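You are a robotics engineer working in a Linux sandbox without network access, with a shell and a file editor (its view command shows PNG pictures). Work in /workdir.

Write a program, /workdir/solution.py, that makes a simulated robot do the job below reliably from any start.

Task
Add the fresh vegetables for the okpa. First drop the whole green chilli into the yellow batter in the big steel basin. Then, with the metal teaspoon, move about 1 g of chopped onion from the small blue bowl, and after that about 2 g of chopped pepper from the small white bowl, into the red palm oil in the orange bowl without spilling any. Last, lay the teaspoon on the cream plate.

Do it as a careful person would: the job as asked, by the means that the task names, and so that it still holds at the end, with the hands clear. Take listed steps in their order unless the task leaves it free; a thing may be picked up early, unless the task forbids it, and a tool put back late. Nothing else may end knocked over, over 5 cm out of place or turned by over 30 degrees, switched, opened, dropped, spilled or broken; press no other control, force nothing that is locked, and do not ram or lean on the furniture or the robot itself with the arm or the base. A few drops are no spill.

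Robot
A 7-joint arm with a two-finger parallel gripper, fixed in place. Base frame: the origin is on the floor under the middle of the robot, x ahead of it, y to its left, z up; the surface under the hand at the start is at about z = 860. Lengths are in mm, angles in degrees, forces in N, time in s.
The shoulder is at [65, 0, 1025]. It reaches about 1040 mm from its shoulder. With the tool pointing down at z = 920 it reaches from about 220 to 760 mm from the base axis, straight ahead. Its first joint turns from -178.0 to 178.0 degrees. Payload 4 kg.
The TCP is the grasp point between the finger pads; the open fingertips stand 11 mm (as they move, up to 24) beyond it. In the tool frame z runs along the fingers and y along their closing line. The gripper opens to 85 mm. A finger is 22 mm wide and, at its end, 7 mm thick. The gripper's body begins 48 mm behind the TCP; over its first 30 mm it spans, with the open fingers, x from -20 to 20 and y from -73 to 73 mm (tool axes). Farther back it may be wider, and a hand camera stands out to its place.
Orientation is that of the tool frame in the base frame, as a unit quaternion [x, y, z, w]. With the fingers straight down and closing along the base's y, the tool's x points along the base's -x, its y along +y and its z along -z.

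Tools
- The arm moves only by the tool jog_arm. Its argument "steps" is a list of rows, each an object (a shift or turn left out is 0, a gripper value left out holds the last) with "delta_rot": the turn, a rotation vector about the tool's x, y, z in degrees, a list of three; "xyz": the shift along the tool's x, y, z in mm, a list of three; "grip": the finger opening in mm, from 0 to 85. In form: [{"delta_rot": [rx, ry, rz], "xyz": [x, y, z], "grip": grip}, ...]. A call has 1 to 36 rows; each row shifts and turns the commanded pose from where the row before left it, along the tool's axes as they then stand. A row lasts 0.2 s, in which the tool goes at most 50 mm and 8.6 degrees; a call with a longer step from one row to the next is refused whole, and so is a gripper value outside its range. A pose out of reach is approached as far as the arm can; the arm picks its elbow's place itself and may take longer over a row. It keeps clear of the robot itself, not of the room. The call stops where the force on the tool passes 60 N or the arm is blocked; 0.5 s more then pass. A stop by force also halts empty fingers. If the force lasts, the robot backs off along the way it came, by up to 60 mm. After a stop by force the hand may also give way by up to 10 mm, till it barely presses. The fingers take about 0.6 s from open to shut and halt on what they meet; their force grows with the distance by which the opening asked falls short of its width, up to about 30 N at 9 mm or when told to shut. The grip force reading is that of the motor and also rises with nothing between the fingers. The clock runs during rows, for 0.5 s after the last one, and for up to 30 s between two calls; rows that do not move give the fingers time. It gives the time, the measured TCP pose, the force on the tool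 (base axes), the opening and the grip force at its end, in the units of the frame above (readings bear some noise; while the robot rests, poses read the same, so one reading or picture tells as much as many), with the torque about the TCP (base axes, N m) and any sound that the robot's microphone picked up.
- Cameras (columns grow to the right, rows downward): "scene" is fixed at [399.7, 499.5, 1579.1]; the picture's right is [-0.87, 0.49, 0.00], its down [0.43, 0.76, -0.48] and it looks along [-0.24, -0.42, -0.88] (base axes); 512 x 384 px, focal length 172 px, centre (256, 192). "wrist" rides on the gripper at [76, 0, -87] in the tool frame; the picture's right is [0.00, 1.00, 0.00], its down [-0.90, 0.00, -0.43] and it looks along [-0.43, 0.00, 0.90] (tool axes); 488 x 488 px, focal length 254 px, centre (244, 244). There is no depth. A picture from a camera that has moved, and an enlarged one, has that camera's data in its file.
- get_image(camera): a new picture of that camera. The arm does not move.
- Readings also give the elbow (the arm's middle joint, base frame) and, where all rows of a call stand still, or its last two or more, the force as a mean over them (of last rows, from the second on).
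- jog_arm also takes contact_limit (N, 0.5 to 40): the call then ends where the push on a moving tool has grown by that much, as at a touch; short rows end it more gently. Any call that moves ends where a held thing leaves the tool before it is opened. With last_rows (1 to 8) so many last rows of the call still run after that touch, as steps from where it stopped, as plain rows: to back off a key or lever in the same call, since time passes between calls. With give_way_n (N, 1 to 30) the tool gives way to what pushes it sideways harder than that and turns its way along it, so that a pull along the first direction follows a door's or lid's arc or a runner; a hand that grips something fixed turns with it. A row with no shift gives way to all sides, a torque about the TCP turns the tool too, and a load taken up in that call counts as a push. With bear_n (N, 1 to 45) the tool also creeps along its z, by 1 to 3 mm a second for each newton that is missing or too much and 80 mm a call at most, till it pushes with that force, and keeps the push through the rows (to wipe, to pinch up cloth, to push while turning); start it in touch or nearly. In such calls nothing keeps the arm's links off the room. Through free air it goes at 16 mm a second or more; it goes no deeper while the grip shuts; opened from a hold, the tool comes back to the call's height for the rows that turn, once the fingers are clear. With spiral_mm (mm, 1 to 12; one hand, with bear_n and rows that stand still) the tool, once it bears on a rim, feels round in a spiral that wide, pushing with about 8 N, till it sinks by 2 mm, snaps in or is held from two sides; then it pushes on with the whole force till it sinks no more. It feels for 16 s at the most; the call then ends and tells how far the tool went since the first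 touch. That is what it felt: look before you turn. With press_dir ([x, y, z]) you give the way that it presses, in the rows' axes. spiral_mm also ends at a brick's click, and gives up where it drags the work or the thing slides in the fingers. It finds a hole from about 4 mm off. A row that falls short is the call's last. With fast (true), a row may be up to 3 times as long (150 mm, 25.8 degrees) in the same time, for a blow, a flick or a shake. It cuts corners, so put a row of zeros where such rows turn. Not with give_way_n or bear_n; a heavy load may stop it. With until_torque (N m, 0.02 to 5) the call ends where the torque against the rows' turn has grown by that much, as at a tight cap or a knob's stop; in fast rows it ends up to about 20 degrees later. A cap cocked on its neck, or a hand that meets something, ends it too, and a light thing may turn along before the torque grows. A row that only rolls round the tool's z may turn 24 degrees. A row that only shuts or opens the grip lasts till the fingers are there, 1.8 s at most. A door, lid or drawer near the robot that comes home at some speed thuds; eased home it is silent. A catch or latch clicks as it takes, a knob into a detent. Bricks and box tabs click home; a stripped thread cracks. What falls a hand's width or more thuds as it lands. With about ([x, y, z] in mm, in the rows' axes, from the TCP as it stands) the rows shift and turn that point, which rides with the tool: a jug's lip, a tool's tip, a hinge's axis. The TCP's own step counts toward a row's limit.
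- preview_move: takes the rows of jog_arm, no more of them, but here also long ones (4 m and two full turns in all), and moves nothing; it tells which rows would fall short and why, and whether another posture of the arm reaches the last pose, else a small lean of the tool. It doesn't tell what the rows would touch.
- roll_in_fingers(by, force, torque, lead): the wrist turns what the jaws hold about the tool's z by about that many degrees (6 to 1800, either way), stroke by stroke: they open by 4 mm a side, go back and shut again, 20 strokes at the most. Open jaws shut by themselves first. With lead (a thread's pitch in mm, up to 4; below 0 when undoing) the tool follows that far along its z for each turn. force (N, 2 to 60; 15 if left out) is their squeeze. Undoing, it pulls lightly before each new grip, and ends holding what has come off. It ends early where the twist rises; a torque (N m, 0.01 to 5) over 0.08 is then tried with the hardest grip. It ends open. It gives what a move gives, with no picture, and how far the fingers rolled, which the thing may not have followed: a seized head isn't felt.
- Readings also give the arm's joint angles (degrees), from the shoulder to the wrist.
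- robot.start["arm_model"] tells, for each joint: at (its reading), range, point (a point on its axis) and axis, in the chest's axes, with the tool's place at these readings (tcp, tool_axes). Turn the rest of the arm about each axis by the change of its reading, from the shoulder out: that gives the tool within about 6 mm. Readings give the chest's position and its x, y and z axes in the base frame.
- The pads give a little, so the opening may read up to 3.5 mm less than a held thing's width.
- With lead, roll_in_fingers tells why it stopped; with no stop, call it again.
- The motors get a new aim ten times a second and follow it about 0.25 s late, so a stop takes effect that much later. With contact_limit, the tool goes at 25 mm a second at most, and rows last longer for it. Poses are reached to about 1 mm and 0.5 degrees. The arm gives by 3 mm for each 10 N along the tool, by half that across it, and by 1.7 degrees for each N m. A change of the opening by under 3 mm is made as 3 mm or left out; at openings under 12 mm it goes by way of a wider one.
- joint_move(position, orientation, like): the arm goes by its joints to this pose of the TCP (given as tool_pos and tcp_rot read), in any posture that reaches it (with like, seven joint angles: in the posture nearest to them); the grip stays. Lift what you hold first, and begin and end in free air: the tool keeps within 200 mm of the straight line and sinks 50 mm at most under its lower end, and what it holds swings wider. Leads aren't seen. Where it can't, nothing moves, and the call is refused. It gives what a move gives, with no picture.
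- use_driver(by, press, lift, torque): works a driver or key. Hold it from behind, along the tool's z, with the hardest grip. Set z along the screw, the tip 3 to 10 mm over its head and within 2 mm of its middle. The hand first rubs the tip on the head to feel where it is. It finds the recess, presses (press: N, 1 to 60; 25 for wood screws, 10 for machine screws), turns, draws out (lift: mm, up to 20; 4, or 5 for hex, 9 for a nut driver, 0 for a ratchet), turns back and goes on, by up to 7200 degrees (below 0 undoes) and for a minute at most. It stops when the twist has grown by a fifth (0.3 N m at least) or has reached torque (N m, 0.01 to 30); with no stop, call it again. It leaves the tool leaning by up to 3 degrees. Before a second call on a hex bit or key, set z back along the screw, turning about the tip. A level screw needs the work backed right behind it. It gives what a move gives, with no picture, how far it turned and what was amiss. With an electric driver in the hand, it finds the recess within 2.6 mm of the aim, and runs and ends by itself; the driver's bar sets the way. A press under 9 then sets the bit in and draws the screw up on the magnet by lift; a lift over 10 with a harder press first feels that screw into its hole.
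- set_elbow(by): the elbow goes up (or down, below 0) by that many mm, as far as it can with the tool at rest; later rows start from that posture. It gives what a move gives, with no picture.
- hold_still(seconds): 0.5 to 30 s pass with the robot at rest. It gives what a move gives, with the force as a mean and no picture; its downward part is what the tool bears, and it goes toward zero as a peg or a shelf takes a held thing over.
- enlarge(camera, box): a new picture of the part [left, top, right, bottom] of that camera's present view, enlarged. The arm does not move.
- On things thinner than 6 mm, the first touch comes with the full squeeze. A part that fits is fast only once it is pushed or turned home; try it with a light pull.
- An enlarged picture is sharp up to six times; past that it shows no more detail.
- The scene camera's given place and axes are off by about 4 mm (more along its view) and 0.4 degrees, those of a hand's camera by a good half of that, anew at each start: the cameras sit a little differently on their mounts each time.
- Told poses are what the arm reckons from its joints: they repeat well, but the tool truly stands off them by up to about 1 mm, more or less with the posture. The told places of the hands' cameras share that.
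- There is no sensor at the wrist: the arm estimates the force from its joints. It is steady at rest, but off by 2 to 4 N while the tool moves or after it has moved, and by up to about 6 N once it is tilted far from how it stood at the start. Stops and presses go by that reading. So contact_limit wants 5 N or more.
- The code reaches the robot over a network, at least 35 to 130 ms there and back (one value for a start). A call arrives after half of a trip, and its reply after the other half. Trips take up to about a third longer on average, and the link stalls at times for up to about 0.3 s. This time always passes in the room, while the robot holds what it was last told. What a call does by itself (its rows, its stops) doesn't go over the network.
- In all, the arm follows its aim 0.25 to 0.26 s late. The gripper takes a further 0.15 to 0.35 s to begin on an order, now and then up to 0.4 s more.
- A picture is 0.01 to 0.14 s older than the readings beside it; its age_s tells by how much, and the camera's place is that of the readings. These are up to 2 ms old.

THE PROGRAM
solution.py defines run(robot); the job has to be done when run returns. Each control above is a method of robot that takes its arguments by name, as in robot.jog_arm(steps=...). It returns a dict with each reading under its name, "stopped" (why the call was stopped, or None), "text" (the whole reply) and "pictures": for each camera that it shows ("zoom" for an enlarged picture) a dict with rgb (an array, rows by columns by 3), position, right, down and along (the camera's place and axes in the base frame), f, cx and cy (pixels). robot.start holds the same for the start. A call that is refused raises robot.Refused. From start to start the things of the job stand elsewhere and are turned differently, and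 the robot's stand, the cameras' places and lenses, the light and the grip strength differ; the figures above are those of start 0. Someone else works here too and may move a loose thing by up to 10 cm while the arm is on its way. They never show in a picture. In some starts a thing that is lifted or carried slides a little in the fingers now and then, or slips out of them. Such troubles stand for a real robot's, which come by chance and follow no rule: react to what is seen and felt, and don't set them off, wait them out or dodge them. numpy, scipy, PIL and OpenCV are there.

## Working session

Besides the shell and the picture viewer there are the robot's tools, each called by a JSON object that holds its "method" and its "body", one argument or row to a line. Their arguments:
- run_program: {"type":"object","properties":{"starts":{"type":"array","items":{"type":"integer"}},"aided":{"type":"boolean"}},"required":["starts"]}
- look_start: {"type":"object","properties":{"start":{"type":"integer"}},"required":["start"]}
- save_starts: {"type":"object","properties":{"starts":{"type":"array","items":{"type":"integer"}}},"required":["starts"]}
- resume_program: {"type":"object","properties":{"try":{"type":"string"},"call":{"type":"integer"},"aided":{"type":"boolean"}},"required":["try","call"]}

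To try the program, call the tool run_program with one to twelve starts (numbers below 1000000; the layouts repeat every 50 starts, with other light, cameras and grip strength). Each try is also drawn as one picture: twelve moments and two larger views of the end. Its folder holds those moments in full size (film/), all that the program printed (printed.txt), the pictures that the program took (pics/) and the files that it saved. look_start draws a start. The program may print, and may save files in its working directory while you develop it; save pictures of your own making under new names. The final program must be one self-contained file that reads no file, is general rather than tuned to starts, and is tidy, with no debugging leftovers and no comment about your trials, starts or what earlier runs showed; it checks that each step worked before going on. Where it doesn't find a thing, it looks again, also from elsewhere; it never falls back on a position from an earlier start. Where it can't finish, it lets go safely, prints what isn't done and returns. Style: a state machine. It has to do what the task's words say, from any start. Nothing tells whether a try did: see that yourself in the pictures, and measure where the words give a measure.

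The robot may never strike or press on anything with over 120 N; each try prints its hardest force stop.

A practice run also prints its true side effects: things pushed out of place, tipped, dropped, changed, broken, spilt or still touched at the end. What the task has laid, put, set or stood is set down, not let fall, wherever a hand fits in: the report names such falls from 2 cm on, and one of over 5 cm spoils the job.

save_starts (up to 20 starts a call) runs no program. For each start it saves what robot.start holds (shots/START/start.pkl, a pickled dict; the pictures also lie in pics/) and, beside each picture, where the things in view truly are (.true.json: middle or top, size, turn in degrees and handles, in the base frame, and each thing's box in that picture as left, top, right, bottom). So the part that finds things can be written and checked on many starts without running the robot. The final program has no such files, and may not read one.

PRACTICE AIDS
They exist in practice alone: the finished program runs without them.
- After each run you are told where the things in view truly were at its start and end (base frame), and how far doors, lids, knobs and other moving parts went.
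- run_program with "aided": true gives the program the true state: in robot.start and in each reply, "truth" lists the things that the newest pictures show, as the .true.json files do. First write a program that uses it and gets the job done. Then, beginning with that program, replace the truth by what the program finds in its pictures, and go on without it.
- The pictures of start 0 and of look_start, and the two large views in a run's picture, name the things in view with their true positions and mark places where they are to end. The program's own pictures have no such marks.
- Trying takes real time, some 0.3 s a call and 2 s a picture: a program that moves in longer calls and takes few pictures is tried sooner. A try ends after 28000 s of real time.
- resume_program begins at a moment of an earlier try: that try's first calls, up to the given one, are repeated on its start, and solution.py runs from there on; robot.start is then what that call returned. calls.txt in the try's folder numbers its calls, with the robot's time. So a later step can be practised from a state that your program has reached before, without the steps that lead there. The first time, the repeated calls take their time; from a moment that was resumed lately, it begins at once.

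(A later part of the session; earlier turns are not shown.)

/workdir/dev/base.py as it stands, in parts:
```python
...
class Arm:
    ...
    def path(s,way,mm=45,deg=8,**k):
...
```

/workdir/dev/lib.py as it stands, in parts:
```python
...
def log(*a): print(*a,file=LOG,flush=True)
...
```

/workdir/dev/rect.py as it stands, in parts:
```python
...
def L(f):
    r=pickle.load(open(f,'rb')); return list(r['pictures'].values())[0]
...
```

View /workdir/dev/m.png

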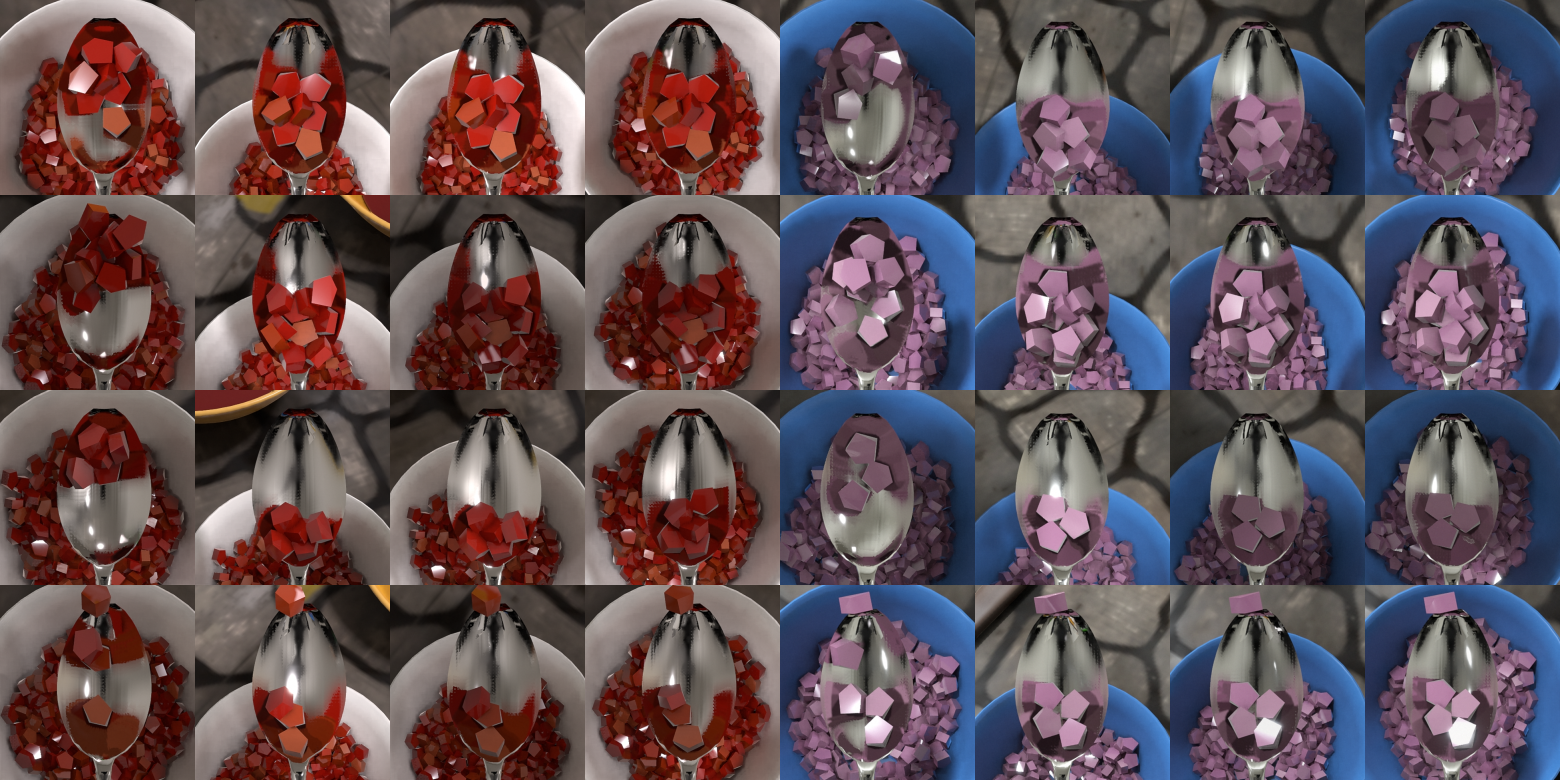

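View /workdir/dev/m2.png

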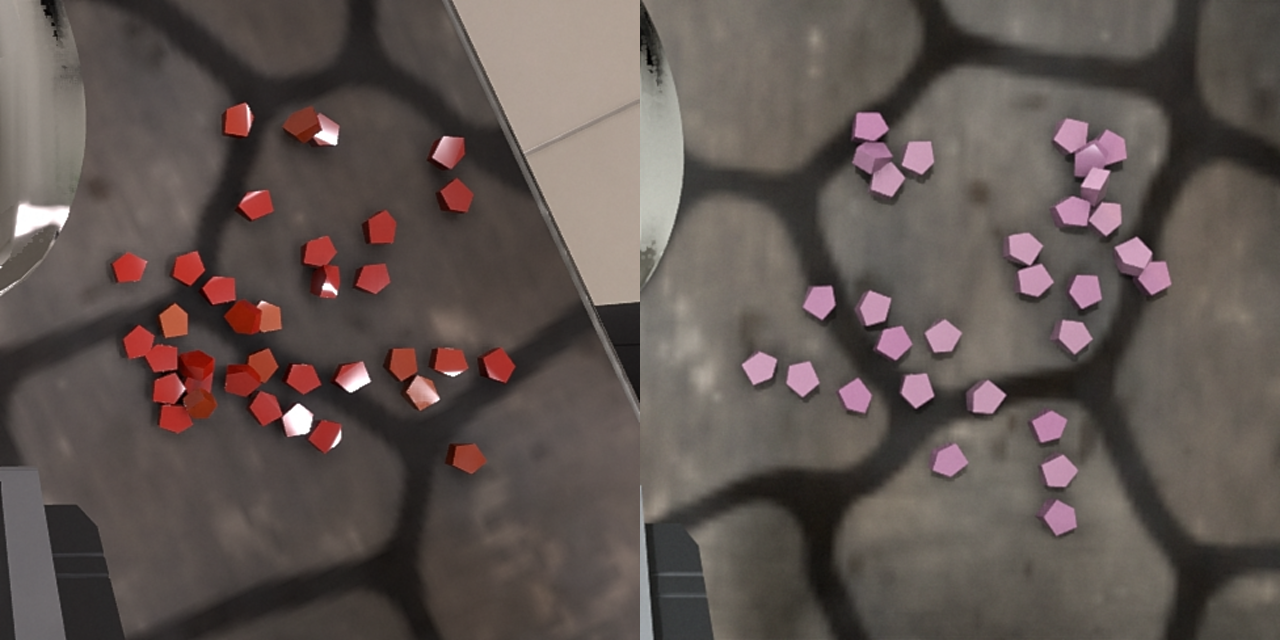

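```bash
cd /workdir; ls; ls dev; cat dev/lib.py; cat dev/exp4.py
```

```text
dev
pics
runs
shots
solution.py
start0
base.py
exp1.py
exp2.py
exp3.py
exp4.py
kin.py
lib.py
m.png
m2.png
mont.py
ov0.png
ov1.png
ov2.png
overview.py
rect.py
t1.py
t2.py
t3.py
t4.py
t5.py
t6.py
import pickle
from collections import namedtuple
import cv2
import numpy as np
from scipy.spatial.transform import Rotation
UP=np.array([0,0,1.]); TABLE=860.
CAM=np.array([76,0,-87.])
LOG=open('log.txt','w')
def log(*a): print(*a,file=LOG,flush=True)
def heading(yaw): return np.array([np.cos(np.radians(yaw)),np.sin(np.radians(yaw)),0])
def bearing(v): return np.degrees(np.arctan2(v[1],v[0]))
def wrap(a): return (a+180)%360-180
def attitude(yaw,lean=0,roll=0):
    return Rotation.from_euler('ZYX',[yaw,-lean,180+roll],degrees=True).as_matrix()
class Pose(namedtuple('Pose','p yaw lean roll')):
    @property
    def R(s): return attitude(s.yaw,s.lean,s.roll)
    def point(s,local): return s.p+s.R@local
def placing(local,world,yaw,lean=0,roll=0):
    return Pose(np.asarray(world,float)-attitude(yaw,lean,roll)@local,yaw,lean,roll)
class Arm:
    def __init__(s,robot):
        s.robot=robot; st=robot.start
        s.shoulder=np.array([st['arm_model']['point'][0][0],st['arm_model']['point'][0][1],0])+st['chest position']
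        s.pose=None; s.read(st)
    def az(s,p): return bearing(np.asarray(p)-s.shoulder)
    def read(s,r,near=None):
        s.r=r; p=np.array(r['tool_pos'],float)
        yaw,pitch,roll=Rotation.from_quat(r['tcp_rot']).as_euler('ZYX',degrees=True)
        if near is None: near=s.pose.yaw if s.pose else s.az(p)+r['joint angles'][6]
        s.pose=Pose(p,near+wrap(yaw-near),-pitch,wrap(roll-180))
    def rows(s,poses,pivot,mm,deg):
        out=[]; a=s.pose; p,R=a.p,a.R
        for b in poses:
            A,B=a.point(pivot),b.point(pivot); da=np.array(b[1:])-a[1:]
            turn=np.linalg.norm(da)
            n=max(1,int(np.ceil(max(np.linalg.norm(B-A)/mm,turn/deg,(np.linalg.norm(B-A)+np.radians(turn)*np.linalg.norm(pivot))/48))))
            for t in np.arange(1,n+1)/n:
                q=placing(pivot,A+(B-A)*t,*(a[1:]+da*t)); R1=q.R
                out.append({'xyz':(R.T@(q.p-p)).tolist(),'delta_rot':Rotation.from_matrix(R.T@R1).as_rotvec(degrees=True).tolist()})
                p,R=q.p,R1
            a=b
        return out
    def move(s,*poses,pivot=np.zeros(3),mm=40,deg=8,**k):
        rows=s.rows(poses,pivot,mm,deg)
        for i in range(0,len(rows),36):
            r=s.robot.jog_arm(steps=rows[i:i+36],**k)
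            s.read(r,s.pose.yaw+sum(-x['delta_rot'][2] for x in rows[i:i+36]))
            if r['stopped']: log('STOP',r['stopped']); break
        b=poses[-1]
        log('t',r['t'],'go',np.round(b.p),np.round(b[1:]),'err',np.round(s.pose.p-b.p,1),np.round(np.array(s.pose[1:])-b[1:],1),'F',r['contact_force'],'J',r['joint angles'],'w',r['grip_width'])
        return r
    def grip(s,g,n=1):
        r=s.robot.jog_arm(steps=[{'grip':g}]*n); s.read(r); log('grip',g,r['grip_width'],r['gripper_force'],r['contact_force']); return r
    def shifted(s,d): return s.pose._replace(p=s.pose.p+d)
    def near(s,p,yaw):
        az=s.az(p); return az+wrap(yaw-az)
def project(pic,P):
    d=np.asarray(P,float)-pic['position']; z=d@pic['along']
    return np.stack([pic['cx']+pic['f']*(d@pic['right'])/z, pic['cy']+pic['f']*(d@pic['down'])/z],-1)
def tr(r,n):
    for t in r.get('truth') or []:
        if t['name']==n: return t
def zoomat(robot,u,v,half,name=None,cam='wrist'):
    u=np.clip(u,half,488-half); v=np.clip(v,half,488-half)
    r=robot.enlarge(camera=cam,box=[int(u-half),int(v-half),int(u+half),int(v+half)])
    if name: pickle.dump(r,open(name+'.pkl','wb'))
    return r
def toolpix(b):
    d=b-CAM; z=d@[-.4304,0,.9026]; return 244+253.6*d[1]/z,244+253.6*(d@[-.9026,0,-.4304])/z
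def snap(robot,n=None,cam='wrist'):
    r=robot.get_image(camera=cam)
    if n: pickle.dump(r,open(n+'.pkl','wb'))
    return r

HAND=np.array([(5,6,17,7),(-5,6,17,7),(5,-6,17,7),(-5,-6,17,7),(0,8,0,13),(0,-8,0,13),(0,18,-22,18),(0,-18,-22,18),(0,35,-50,22),(0,-35,-50,22),(0,42,-75,24),(0,-42,-75,24),(0,0,-70,30),(0,0,-110,45),(-52,0,-105,22),(82,0,-100,25),(55,0,-125,15),(65,28,-165,25),(65,-28,-165,25),(0,0,-170,48),(0,0,-240,48),(0,0,-310,55)],float)
WALL={'blue bowl':[(33,3),(45,15),(52,30),(57,49)],'white bowl':[(33,3),(45,15),(52,30),(57,49)],'orange bowl':[(28,3),(62,28),(94,67)],'cream plate':[(55,4),(75,22),(101,38)],'steel basin':[(105,0),(140,100),(151,100)]}
def dense(start,poses,pivot):
    out=[];a=start
    for b in poses:
        A=np.r_[a.point(pivot),a[1:]];B=np.r_[b.point(pivot),b[1:]]
        n=int(max(np.linalg.norm((B-A)[:3])/12,np.abs(B-A)[3:].max()/4))+1
        out.append(A+(B-A)*(np.arange(1,n+1)/n)[:,None]); a=b
    X=np.vstack(out); R=Rotation.from_euler('ZYX',X[:,3:]*[1,-1,1]+[0,0,180],degrees=True).as_matrix()
    return X[:,:3]-R@pivot,R
def reach(S,p,R):
    L1,L2=420.8,314.4
    z=R[:,:,2]; W=p-309.4*z-S; d=np.linalg.norm(W,axis=1); e=W/d[:,None]
    q4=np.degrees(np.arccos(np.clip((d*d-L1*L1-L2*L2)/(2*L1*L2),-1,1)))
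    up=UP-e*e[:,2:]; up/=np.linalg.norm(up,axis=1)[:,None]
    al=(d*d+L1*L1-L2*L2)/(2*d); E=e*al[:,None]+up*np.sqrt(np.maximum(L1*L1-al*al,0))[:,None]
    f=W-E; f/=np.linalg.norm(f,axis=1)[:,None]
    q6=np.degrees(np.arccos(np.clip((f*z).sum(1),-1,1)))
    return np.min([(730-d)/2,145-q4,117-q6,(np.hypot(W[:,0],W[:,1])-120)/4])
def clearance(dishes,p,R,balls):
    c=p[:,None]+np.einsum('nij,kj->nki',R,balls[:,:3]); best=1e9
    for name,o in dishes.items():
        q=np.stack([np.linalg.norm(c[...,:2]-o[:2],axis=-1),c[...,2]-TABLE],-1); w=np.array(WALL[name],float)
        for a,b in zip(w[:-1],w[1:]):
            t=np.clip((q-a)@(b-a)/((b-a)@(b-a)),0,1)
            best=min(best,(np.linalg.norm(q-a-t[...,None]*(b-a),axis=-1)-balls[:,3]).min())
    return best
PATH=np.array([(-20,6,52),(-10,6,48),(0,6,44),(10,6,41),(20,6,38),(28,6.5,34),(33,9,31),(37,12,28),(41,17,25),(44,23,21),(46,30,17),(46,40,12),(44,52,5),(40,70,-5),(25,95,-12)],float)
def pick_truth(robot,a,U=-18,LEAN=12):
    T={t['name']:t for t in robot.start['truth']}
    c=np.array(T['teaspoon']['centre']); yaw=a.near(c,T['teaspoon']['yaw'])
    corner=np.array([-11,0,24.]); a.grip(18)
    while True:
        g=c+heading(yaw)*U; g[2]=860
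        a.move(placing(corner,g+UP*150,yaw,LEAN),placing(corner,g+UP*30,yaw,LEAN))
        a.move(placing(corner,g+UP*5,yaw,LEAN))
        t=tr(snap(robot),'teaspoon')
        if t is None:
            a.move(a.shifted(UP*200)); t=tr(snap(robot),'teaspoon')
        if np.linalg.norm(t['centre']-c)<3: break
        c=np.array(t['centre']); yaw=a.near(c,t['yaw']); a.move(a.shifted(UP*100))
    a.move(placing(corner,g+UP*0.7,yaw,LEAN),mm=2); a.grip(0,2)
    c=np.array(tr(snap(robot),'teaspoon')['centre'])
    def loc(u,z):
        b=c+heading(yaw)*u; b[2]=860+z; B=a.pose.R.T@(b-a.pose.p); B[1]=0; return B
    B,C=loc(70,6.5),loc(48,9)
    balls=np.vstack([HAND]+[[*loc(u,z),4] for u,z in ((-67,1),(-52,1),(-36,4),(10,11))])
    a.move(a.shifted(UP*100))
    return T,B,C,balls,c
def run(robot):
    a=Arm(robot); LEAN=12
    T,B,C,balls,c0=pick_truth(robot,a)
    D={n:np.array(T[n]['centre']) for n in WALL}
    key=int(T['teaspoon']['centre'][0])
    SRC={387:'white bowl',277:'blue bowl',515:'blue bowl',313:'white bowl'}[key]
    def shot(n): return zoomat(robot,*toolpix(C),66,n)
    def best(cands,skip=None,pivot=B):
        sc=[]
        for pref,poses in cands:
            p,R=dense(poses[0],poses,pivot)
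            sc.append(min(reach(a.shoulder,p,R)-4,clearance({k:v for k,v in D.items() if k!=skip},p,R,balls)-8,0)*10-pref)
        k=int(np.argmax(sc)); log('best',sc[k]); return cands[k][1]
    shot('empty'); used=[]
    for k,u0 in enumerate([10,0,12,5,0,-10,-10]):
        o=D[SRC]
        def stroke(hy):
            def at(u,z,pitch): return placing(B,[*(o+heading(hy)*u)[:2],860+z],hy,LEAN-pitch)
            p0=np.interp(u0,PATH[:11,0],PATH[:11,2])+6; z0=np.interp(u0+4,PATH[:11,0],PATH[:11,1])
            return [at(0,120,-5),at(u0-8,60,p0+5),at(u0-8,24,p0+3),at(u0+2,z0,p0-3),*[at(*w) for w in PATH if w[0]>u0+4 or w[1]>30],at(22,125,-20),at(22,135,-32)]
        hs=a.az(o)+np.arange(-160,161,10.)
        P=best([(sum(np.exp(-(wrap(h-u)/35)**2) for u in used)+abs(h-a.pose.yaw)/900,stroke(h)) for h in hs],SRC); hy=P[0].yaw; used.append(hy)
        a.move(*P[:3],pivot=B); a.move(*P[3:-2],pivot=B,mm=7,deg=4); shot('s%d_0'%k)
        a.move(*P[-2:],pivot=B,mm=15,deg=5); shot('s%d_1'%k)
        ce=a.pose.point(C); R=a.pose.R
        def shake(v,n):
            v=np.array(v,float); rows=[{'xyz':(v*s).tolist()} for s in [.5]+[-1,1]*n+[-.5]]
            r=robot.jog_arm(steps=rows); a.read(r)
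        a.move(placing(C,ce,hy,LEAN+18),pivot=C)
        shake([0,24,0],3); shot('s%d_2'%k)
        shake([24,0,5],3); shot('s%d_3'%k)
        a.move(placing(C,ce-UP*15,hy,LEAN+8),pivot=C)
        shake([0,40,0],3); shot('s%d_4'%k)
        t=c0+heading(k*51.4)*35+heading(a.az(c0))*25
        def dump(h,z): 
            t[2]=z; return [placing(C,[*t[:2],985],h,LEAN+10),placing(B,t+UP*15,h,LEAN-30),placing(B,t,h,LEAN-45),placing(B,t,h,LEAN-78),placing(B,t+UP*100,h,LEAN)]
        P=best([(abs(h-a.pose.yaw)/300+(z-890)/30,dump(h,z)) for h in a.az(t)+np.arange(-160,161,10.) for z in (890,905,920)])
        a.move(P[0],pivot=B,mm=25); shot('s%d_5'%k)
        a.move(*P[1:4],pivot=B,deg=5); a.move(P[4],pivot=B)
        hy=a.pose.yaw; t=c0+heading(a.az(c0))*25
        a.move(placing(CAM,t+UP*260-heading(hy)*10+np.cross(UP,heading(hy))*100,hy,LEAN+13),pivot=B)
        pic=snap(robot)['pictures']['wrist']; zoomat(robot,*project(pic,[*t[:2],864]),85,'d%d'%k)
```

```bash
cd /workdir; cat dev/rect.py dev/t3.py dev/mont.py dev/base.py | head -220; ls runs; cat shots/0/pics/000_scene.true.json | head -c 3500
```

```text
import sys; sys.path.insert(0,'/workdir/dev')
from base import *
def L(f):
    r=pickle.load(open(f,'rb')); return list(r['pictures'].values())[0]
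def plane(pic,o,ex,ey,xr,yr,k):
    xs=np.arange(xr[0],xr[1],1/k); ys=np.arange(yr[0],yr[1],1/k)
    P=np.asarray(o,float)+xs[None,:,None]*ex+ys[:,None,None]*ey
    uv=project(pic,P).astype(np.float32)
    return cv2.remap(pic['rgb'],uv[...,0]-.5,uv[...,1]-.5,cv2.INTER_CUBIC)
def grid(im,xr,yr,k,step=10):
    im=im.copy()
    for x in range(int(np.ceil(xr[0]/step))*step,int(xr[1]),step):
        for y in range(int(np.ceil(yr[0]/step))*step,int(yr[1]),step):
            cv2.drawMarker(im,(int((x-xr[0])*k),int((y-yr[0])*k)),(0,255,255) if x and y else (0,255,0),cv2.MARKER_CROSS,5)
    return im
from rect import *
import sys
def toolof(pic):
    C=np.column_stack([pic['right'],pic['down'],pic['along']])
    M=np.array([[0,-.9026,-.4304],[1,0,0],[0,-.4304,.9026]])
    R=C@M.T; return pic['position']-R@CAM,R
if __name__=='__main__':
  for f in sys.argv[1:]:
    r=pickle.load(open(f,'rb')); pic=list(r['pictures'].values())[0]; p,R=toolof(pic); t=tr(r,'teaspoon')
    if t is None: print(f,None); continue
    c=np.array(t['centre']); h=np.array(t['handles'][0])
    print(f.split('/')[-1],'centre',np.round(R.T@(c-p),1),'handle',np.round(R.T@(h-p),1),'tilt',t['tilt'],'tool pitch %.1f'%np.degrees(np.arcsin(R[2,0])))
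import sys,pickle,cv2,numpy as np
def load(f):
    if f.endswith('.pkl'):
        r=pickle.load(open(f,'rb')); p=r['pictures'] if 'pictures' in r else {'a':r}
        return list(p.values())[0]['rgb'][:,:,::-1]
    return cv2.imread(f)
out,cols,size=sys.argv[1],int(sys.argv[2]),int(sys.argv[3])
ims=[]
for f in sys.argv[4:]:
    i=load(f); k=size/max(i.shape[:2]); i=cv2.resize(i,None,fx=k,fy=k,interpolation=cv2.INTER_AREA if k<1 else cv2.INTER_CUBIC)
    ims.append(i)
H=max(i.shape[0] for i in ims);W=max(i.shape[1] for i in ims)
ims=[cv2.copyMakeBorder(i,0,H-i.shape[0],0,W-i.shape[1],cv2.BORDER_CONSTANT) for i in ims]
while len(ims)%cols: ims.append(ims[0]*0)
cv2.imwrite(out,np.vstack([np.hstack(ims[i:i+cols]) for i in range(0,len(ims),cols)]))
import numpy as np, cv2, pickle, json
from scipy.spatial.transform import Rotation as Rot

def pose(r):
    return np.array(r['tool_pos'],float), Rot.from_quat(r['tcp_rot']).as_matrix()
def down(yaw):
    """fingers down; the tool's -x (the way the camera looks) points along yaw"""
    c,s=np.cos(np.radians(yaw)),np.sin(np.radians(yaw))
    x=np.array([-c,-s,0]); z=np.array([0,0,-1.]); return np.column_stack([x,np.cross(z,x),z])
class Arm:
    def __init__(s,robot):
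        s.robot=robot; s.r=robot.start; s.p,s.R=pose(s.r); s.grip=85
    def rows(s,way,mm=45,deg=8):
        p,R=s.p,s.R; out=[]
        for p1,R1 in way:
            rv=Rot.from_matrix(R.T@R1).as_rotvec(degrees=True)
            n=max(1,int(np.ceil(max(np.linalg.norm(p1-p)/mm,np.linalg.norm(rv)/deg))))
            d=(p1-p)/n
            for i in range(n):
                out.append({'xyz':(R.T@d).tolist(),'delta_rot':(rv/n).tolist()})
                R=R@Rot.from_rotvec(rv/n,degrees=True).as_matrix()
            p=p1
        return out
    def go(s,p,R=None,mm=45,deg=8,**k):
        return s.path([(np.array(p,float),s.R if R is None else R)],mm,deg,**k)
    def path(s,way,mm=45,deg=8,**k):
        rows=s.rows(way,mm,deg)
        for i in range(0,len(rows),36):
            s.r=s.robot.jog_arm(steps=rows[i:i+36],**k)
            if s.r['stopped']: print('STOP',s.r['stopped']); break
        s.p,s.R=pose(s.r)
        e=np.linalg.norm(s.p-way[-1][0]); a=Rot.from_matrix(s.R.T@way[-1][1]).magnitude()*57.3
        print('go',np.round(way[-1][0],1),'err %.1f %.2f'%(e,a),'F',s.r['contact_force'],'J',s.r['joint angles'],'t',s.r['t'])
        return s.r
    def setgrip(s,g,n=1):
        s.r=s.robot.jog_arm(steps=[{'grip':g}]*n); s.p,s.R=pose(s.r)
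        print('grip',g,s.r['grip_width'],s.r['gripper_force'],s.r['contact_force'])
        return s.r
def hand(yaw,lean=0,roll=0):
    """tool +x (camera side) points along yaw; lean>0 tips the fingers toward yaw"""
    return down(yaw+180)@Rot.from_euler('y',lean,degrees=True).as_matrix()@Rot.from_euler('x',roll,degrees=True).as_matrix()
CAM=np.array([76,0,-87.]); 
def project(pic,P):
    d=np.asarray(P,float)-pic['position']; z=d@pic['along']
    return np.stack([pic['cx']+pic['f']*(d@pic['right'])/z, pic['cy']+pic['f']*(d@pic['down'])/z],-1)
def zoom(robot,pic,P,half,name,cam='wrist'):
    u,v=project(pic,P); H,W=pic['rgb'].shape[:2]
    u=np.clip(u,half,W-half); v=np.clip(v,half,H-half)
    r=robot.enlarge(camera=cam,box=[int(u-half),int(v-half),int(u+half),int(v+half)]); pickle.dump(r,open(name+'.pkl','wb')); return r
def snap(robot,n,cam='wrist'):
    r=robot.get_image(camera=cam); pickle.dump(r,open(n+'.pkl','wb')); return r['pictures'][cam]
def tr(r,n):
    for t in r.get('truth') or []:
        if t['name']==n: return t
def uv(yaw): return np.array([np.cos(np.radians(yaw)),np.sin(np.radians(yaw)),0])
Z=np.array([0,0,1.])
002_start1
004_start0
005_start0
006_start0
007_start0
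008_start0
009_start0
010_start0
011_start0
011_start4
011_start9
012_start0
012_start4
012_start9
013_start0
013_start1
013_start2
013_start3
013_start5
013_start6
013_start7
013_start8
014_start0
014_start1
014_start4
014_start5
014_start6
015_start0
016_start2
017_start2
017_start3
017_start7
017_start9
018_start2
018_start3
{"time_s": 0.0, "things": [{"name": "chilli pepper", "centre": [284.0, 597.0, 866.0], "size": [75.0, 15.0, 16.0], "yaw": 166.0, "tilt": 28, "foot_top_z": [851.0, 882.0], "box": [287, 292, 307, 302]}, {"name": "steel basin", "centre": [672.0, 491.0, 910.0], "size": [302.0, 302.0, 100.0], "yaw": -45.0, "tilt": 0, "foot_top_z": [860.0, 960.0], "box": [109, 279, 222, 384]}, {"name": "teaspoon", "centre": [327.0, 182.0, 867.0], "size": [140.0, 29.0, 14.0], "yaw": 86.0, "tilt": 0, "foot_top_z": [860.0, 874.0], "handles": [[326.0, 162.0, 867.0]], "box": [228, 196, 242, 221]}, {"name": "blue bowl", "centre": [339.0, 410.0, 884.0], "size": [116.0, 116.0, 49.0], "yaw": -149.0, "tilt": 0, "foot_top_z": [860.0, 909.0], "box": [242, 238, 273, 271]}, {"name": "orange bowl", "centre": [594.0, 184.0, 893.0], "size": [188.0, 188.0, 67.0], "yaw": -45.0, "tilt": 0, "foot_top_z": [860.0, 927.0], "box": [144, 210, 195, 260]}, {"name": "white bowl", "centre": [467.0, 325.0, 884.0], "size": [116.0, 116.0, 49.0], "yaw": -45.0, "tilt": 0, "foot_top_z": [860.0, 909.0], "box": [201, 235, 232, 268]}, {"name": "cream plate", "centre": [681.0, -105.0, 879.0], "size": [202.0, 202.0, 38.0], "yaw": -66.0, "tilt": 0, "foot_top_z": [860.0, 898.0], "box": [112, 171, 159, 210]}, {"name": "wooden stirring stick", "centre": [35.0, 573.0, 866.0], "size": [400.0, 48.0, 13.0], "yaw": -45.0, "tilt": 0, "foot_top_z": [859.0, 874.0], "box": [294, 238, 399, 275]}]}
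```

View /workdir/start0/pics/000_scene.png

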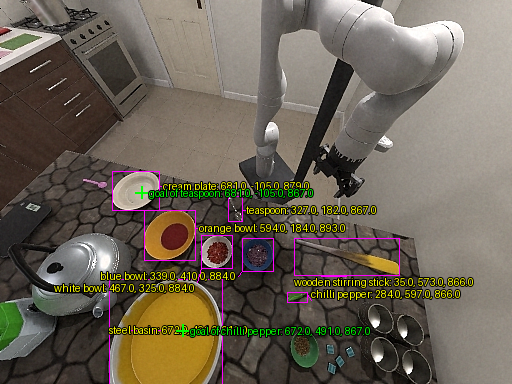

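```bash
cd /workdir; R=runs/018_start2; python dev/mont.py dev/m.png 5 330 $R/s0_0.pkl $R/s0_1.pkl $R/s0_2.pkl $R/s0_4.pkl $R/s0_5.pkl $R/s1_0.pkl $R/s1_1.pkl $R/s1_2.pkl $R/s1_4.pkl $R/s1_5.pkl $R/s5_0.pkl $R/s5_1.pkl $R/s5_2.pkl $R/s5_4.pkl $R/s5_5.pkl;  R=runs/018_start3; python dev/mont.py dev/m2.png 5 330 $R/s0_0.pkl $R/s0_1.pkl $R/s0_2.pkl $R/s0_4.pkl $R/s0_5.pkl $R/s1_0.pkl $R/s1_1.pkl $R/s1_2.pkl $R/s1_4.pkl $R/s1_5.pkl $R/s5_0.pkl $R/s5_1.pkl $R/s5_2.pkl $R/s5_4.pkl $R/s5_5.pkl; cat runs/018_start3/printed.txt | tail; ls runs/018_start3
```

```text
calls.txt
d0.pkl
d1.pkl
d2.pkl
d3.pkl
d4.pkl
d5.pkl
d6.pkl
empty.pkl
film
film.png
log.txt
pics
printed.txt
s0_0.pkl
s0_1.pkl
s0_2.pkl
s0_3.pkl
s0_4.pkl
s0_5.pkl
s1_0.pkl
s1_1.pkl
s1_2.pkl
s1_3.pkl
s1_4.pkl
s1_5.pkl
s2_0.pkl
s2_1.pkl
s2_2.pkl
s2_3.pkl
s2_4.pkl
s2_5.pkl
s3_0.pkl
s3_1.pkl
s3_2.pkl
s3_3.pkl
s3_4.pkl
s3_5.pkl
s4_0.pkl
s4_1.pkl
s4_2.pkl
s4_3.pkl
s4_4.pkl
s4_5.pkl
s5_0.pkl
s5_1.pkl
s5_2.pkl
s5_3.pkl
s5_4.pkl
s5_5.pkl
s6_0.pkl
s6_1.pkl
s6_2.pkl
s6_3.pkl
s6_4.pkl
s6_5.pkl
solution.py
```

View /workdir/dev/m.png

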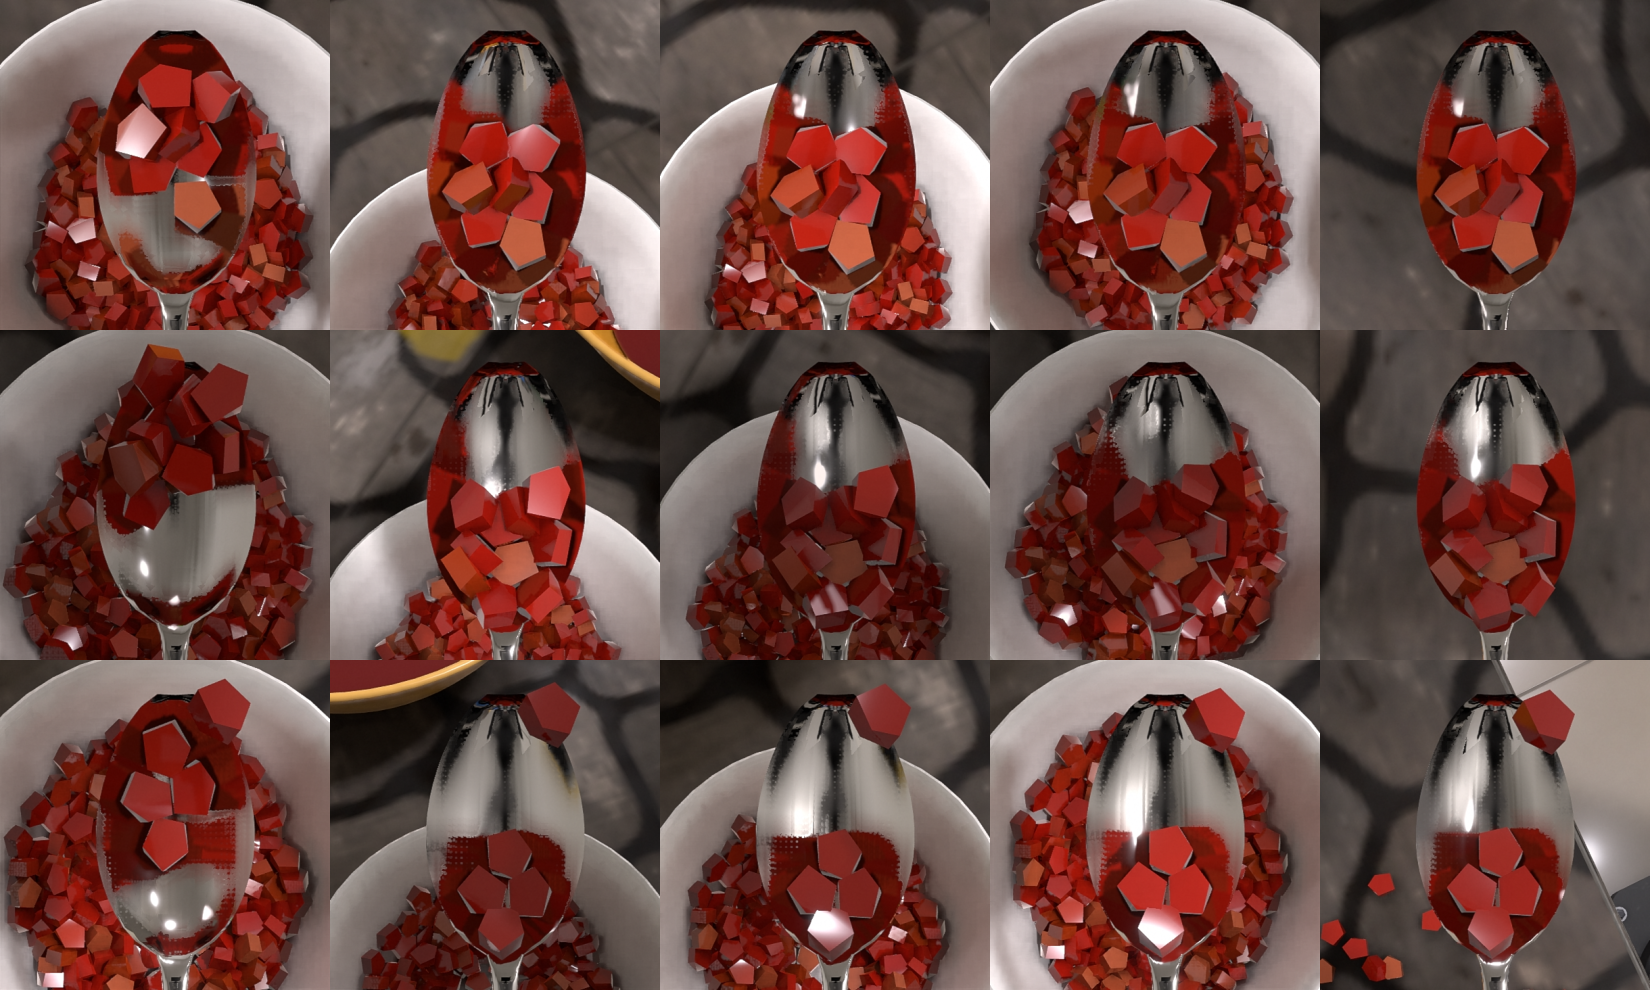

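View /workdir/dev/m2.png

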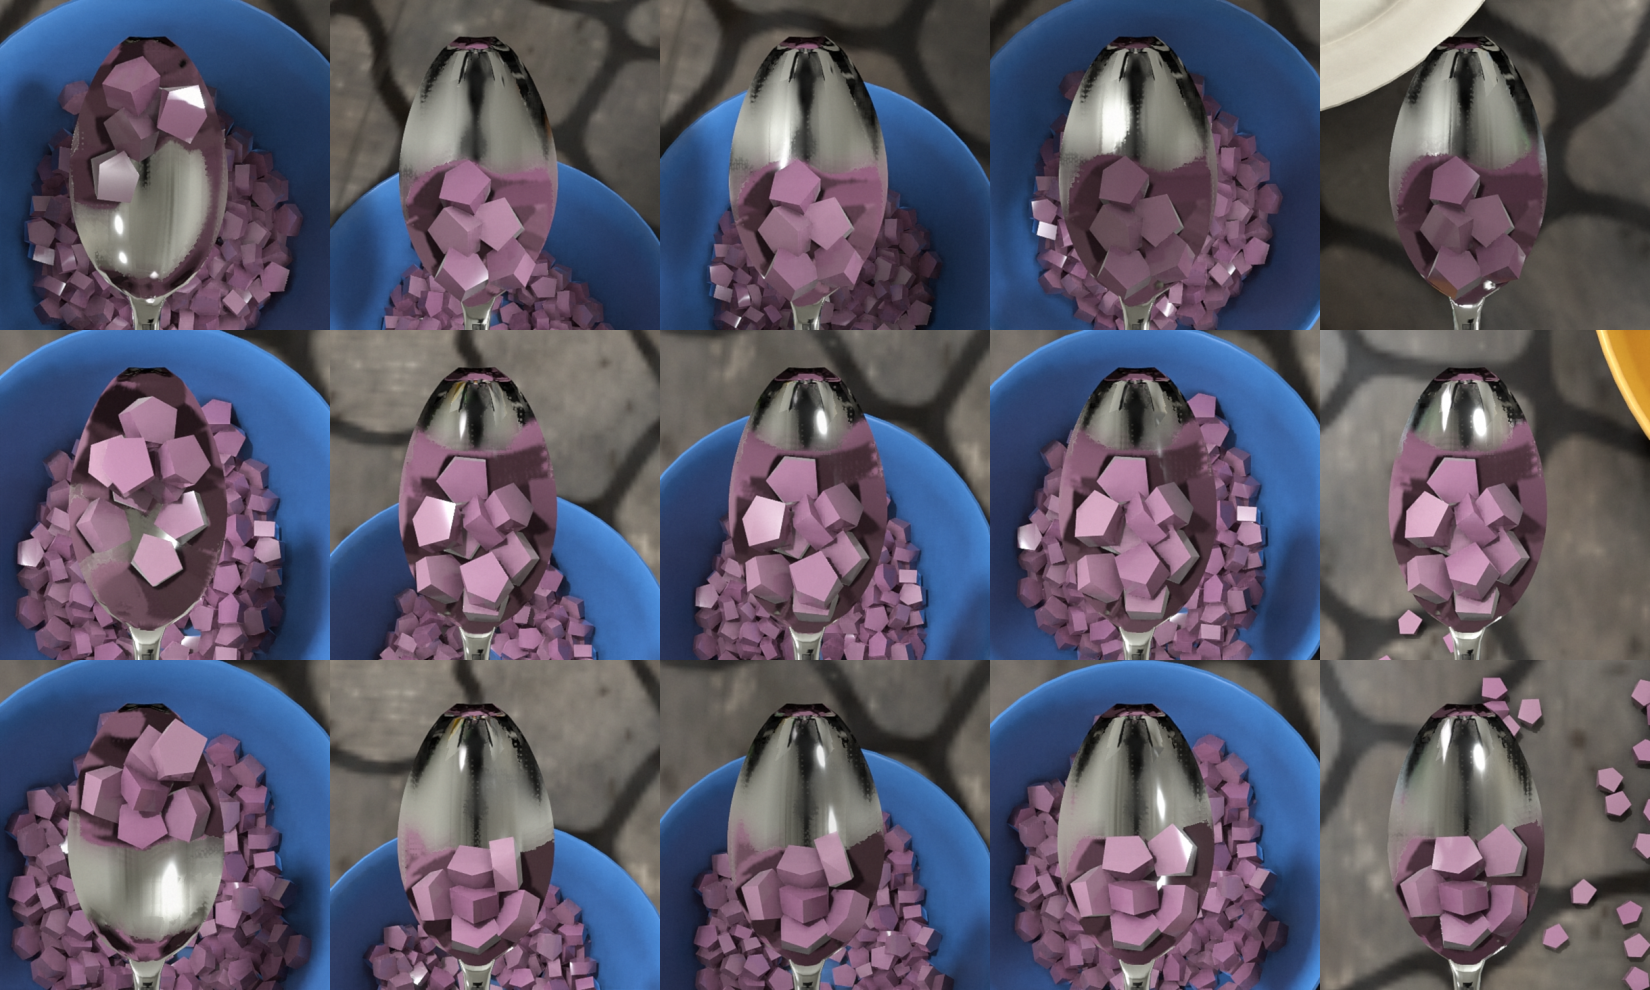

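```bash
cd /workdir; cat > dev/c1.py <<'E'
import sys; sys.path.insert(0,'/workdir/dev')
from rect import *
def grad(rgb,s=1.2):
    x=np.log(cv2.GaussianBlur(rgb.astype(np.float32),(0,0),s)+12)
    gx=cv2.Sobel(x,-1,1,0)/8; gy=cv2.Sobel(x,-1,0,1)/8
    return np.sqrt((gx**2+gy**2).mean(-1))
rows=[]
for R,ks in (('runs/018_start2',(0,1,5)),('runs/018_start3',(0,1,5))):
    out=[]
    for k in ks:
        ps=[L(f'{R}/s{k}_{j}.pkl') for j in (2,3,4,5)]
        G=np.array([grad(p['rgb']) for p in ps])
        g=np.clip(np.sqrt(G.mean(0)/0.06)*255,0,255).astype(np.uint8)
        out+= [ps[-1]['rgb'][20:460,110:390,::-1],cv2.cvtColor(g,cv2.COLOR_GRAY2BGR)[20:460,110:390]]
    rows.append(np.hstack(out))
cv2.imwrite('dev/m.png',np.vstack(rows))
print({k:v for k,v in ps[0].items() if k!='rgb'})
E
python dev/c1.py; python dev/mont.py dev/m2.png 4 420 runs/018_start2/d{0,1,3,6}.pkl runs/018_start3/d{0,1,3,6}.pkl; python -c "
import numpy as np,time
a=np.random.rand(2000,2000).astype('f');t=time.time();a@a;print(16/(time.time()-t),'GFLOPS')"
```

```text
{'position': array([ 291.6,  506.9, 1096. ]), 'right': array([0.6546, 0.7561, 0.0022]), 'down': array([ 0.7537, -0.6522, -0.0812]), 'along': array([-0.0599,  0.0547, -0.9967]), 'f': 937.4, 'cx': 244.0, 'cy': 495.4, 'age_s': 0.038}
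391.4285780945604 GFLOPS
```

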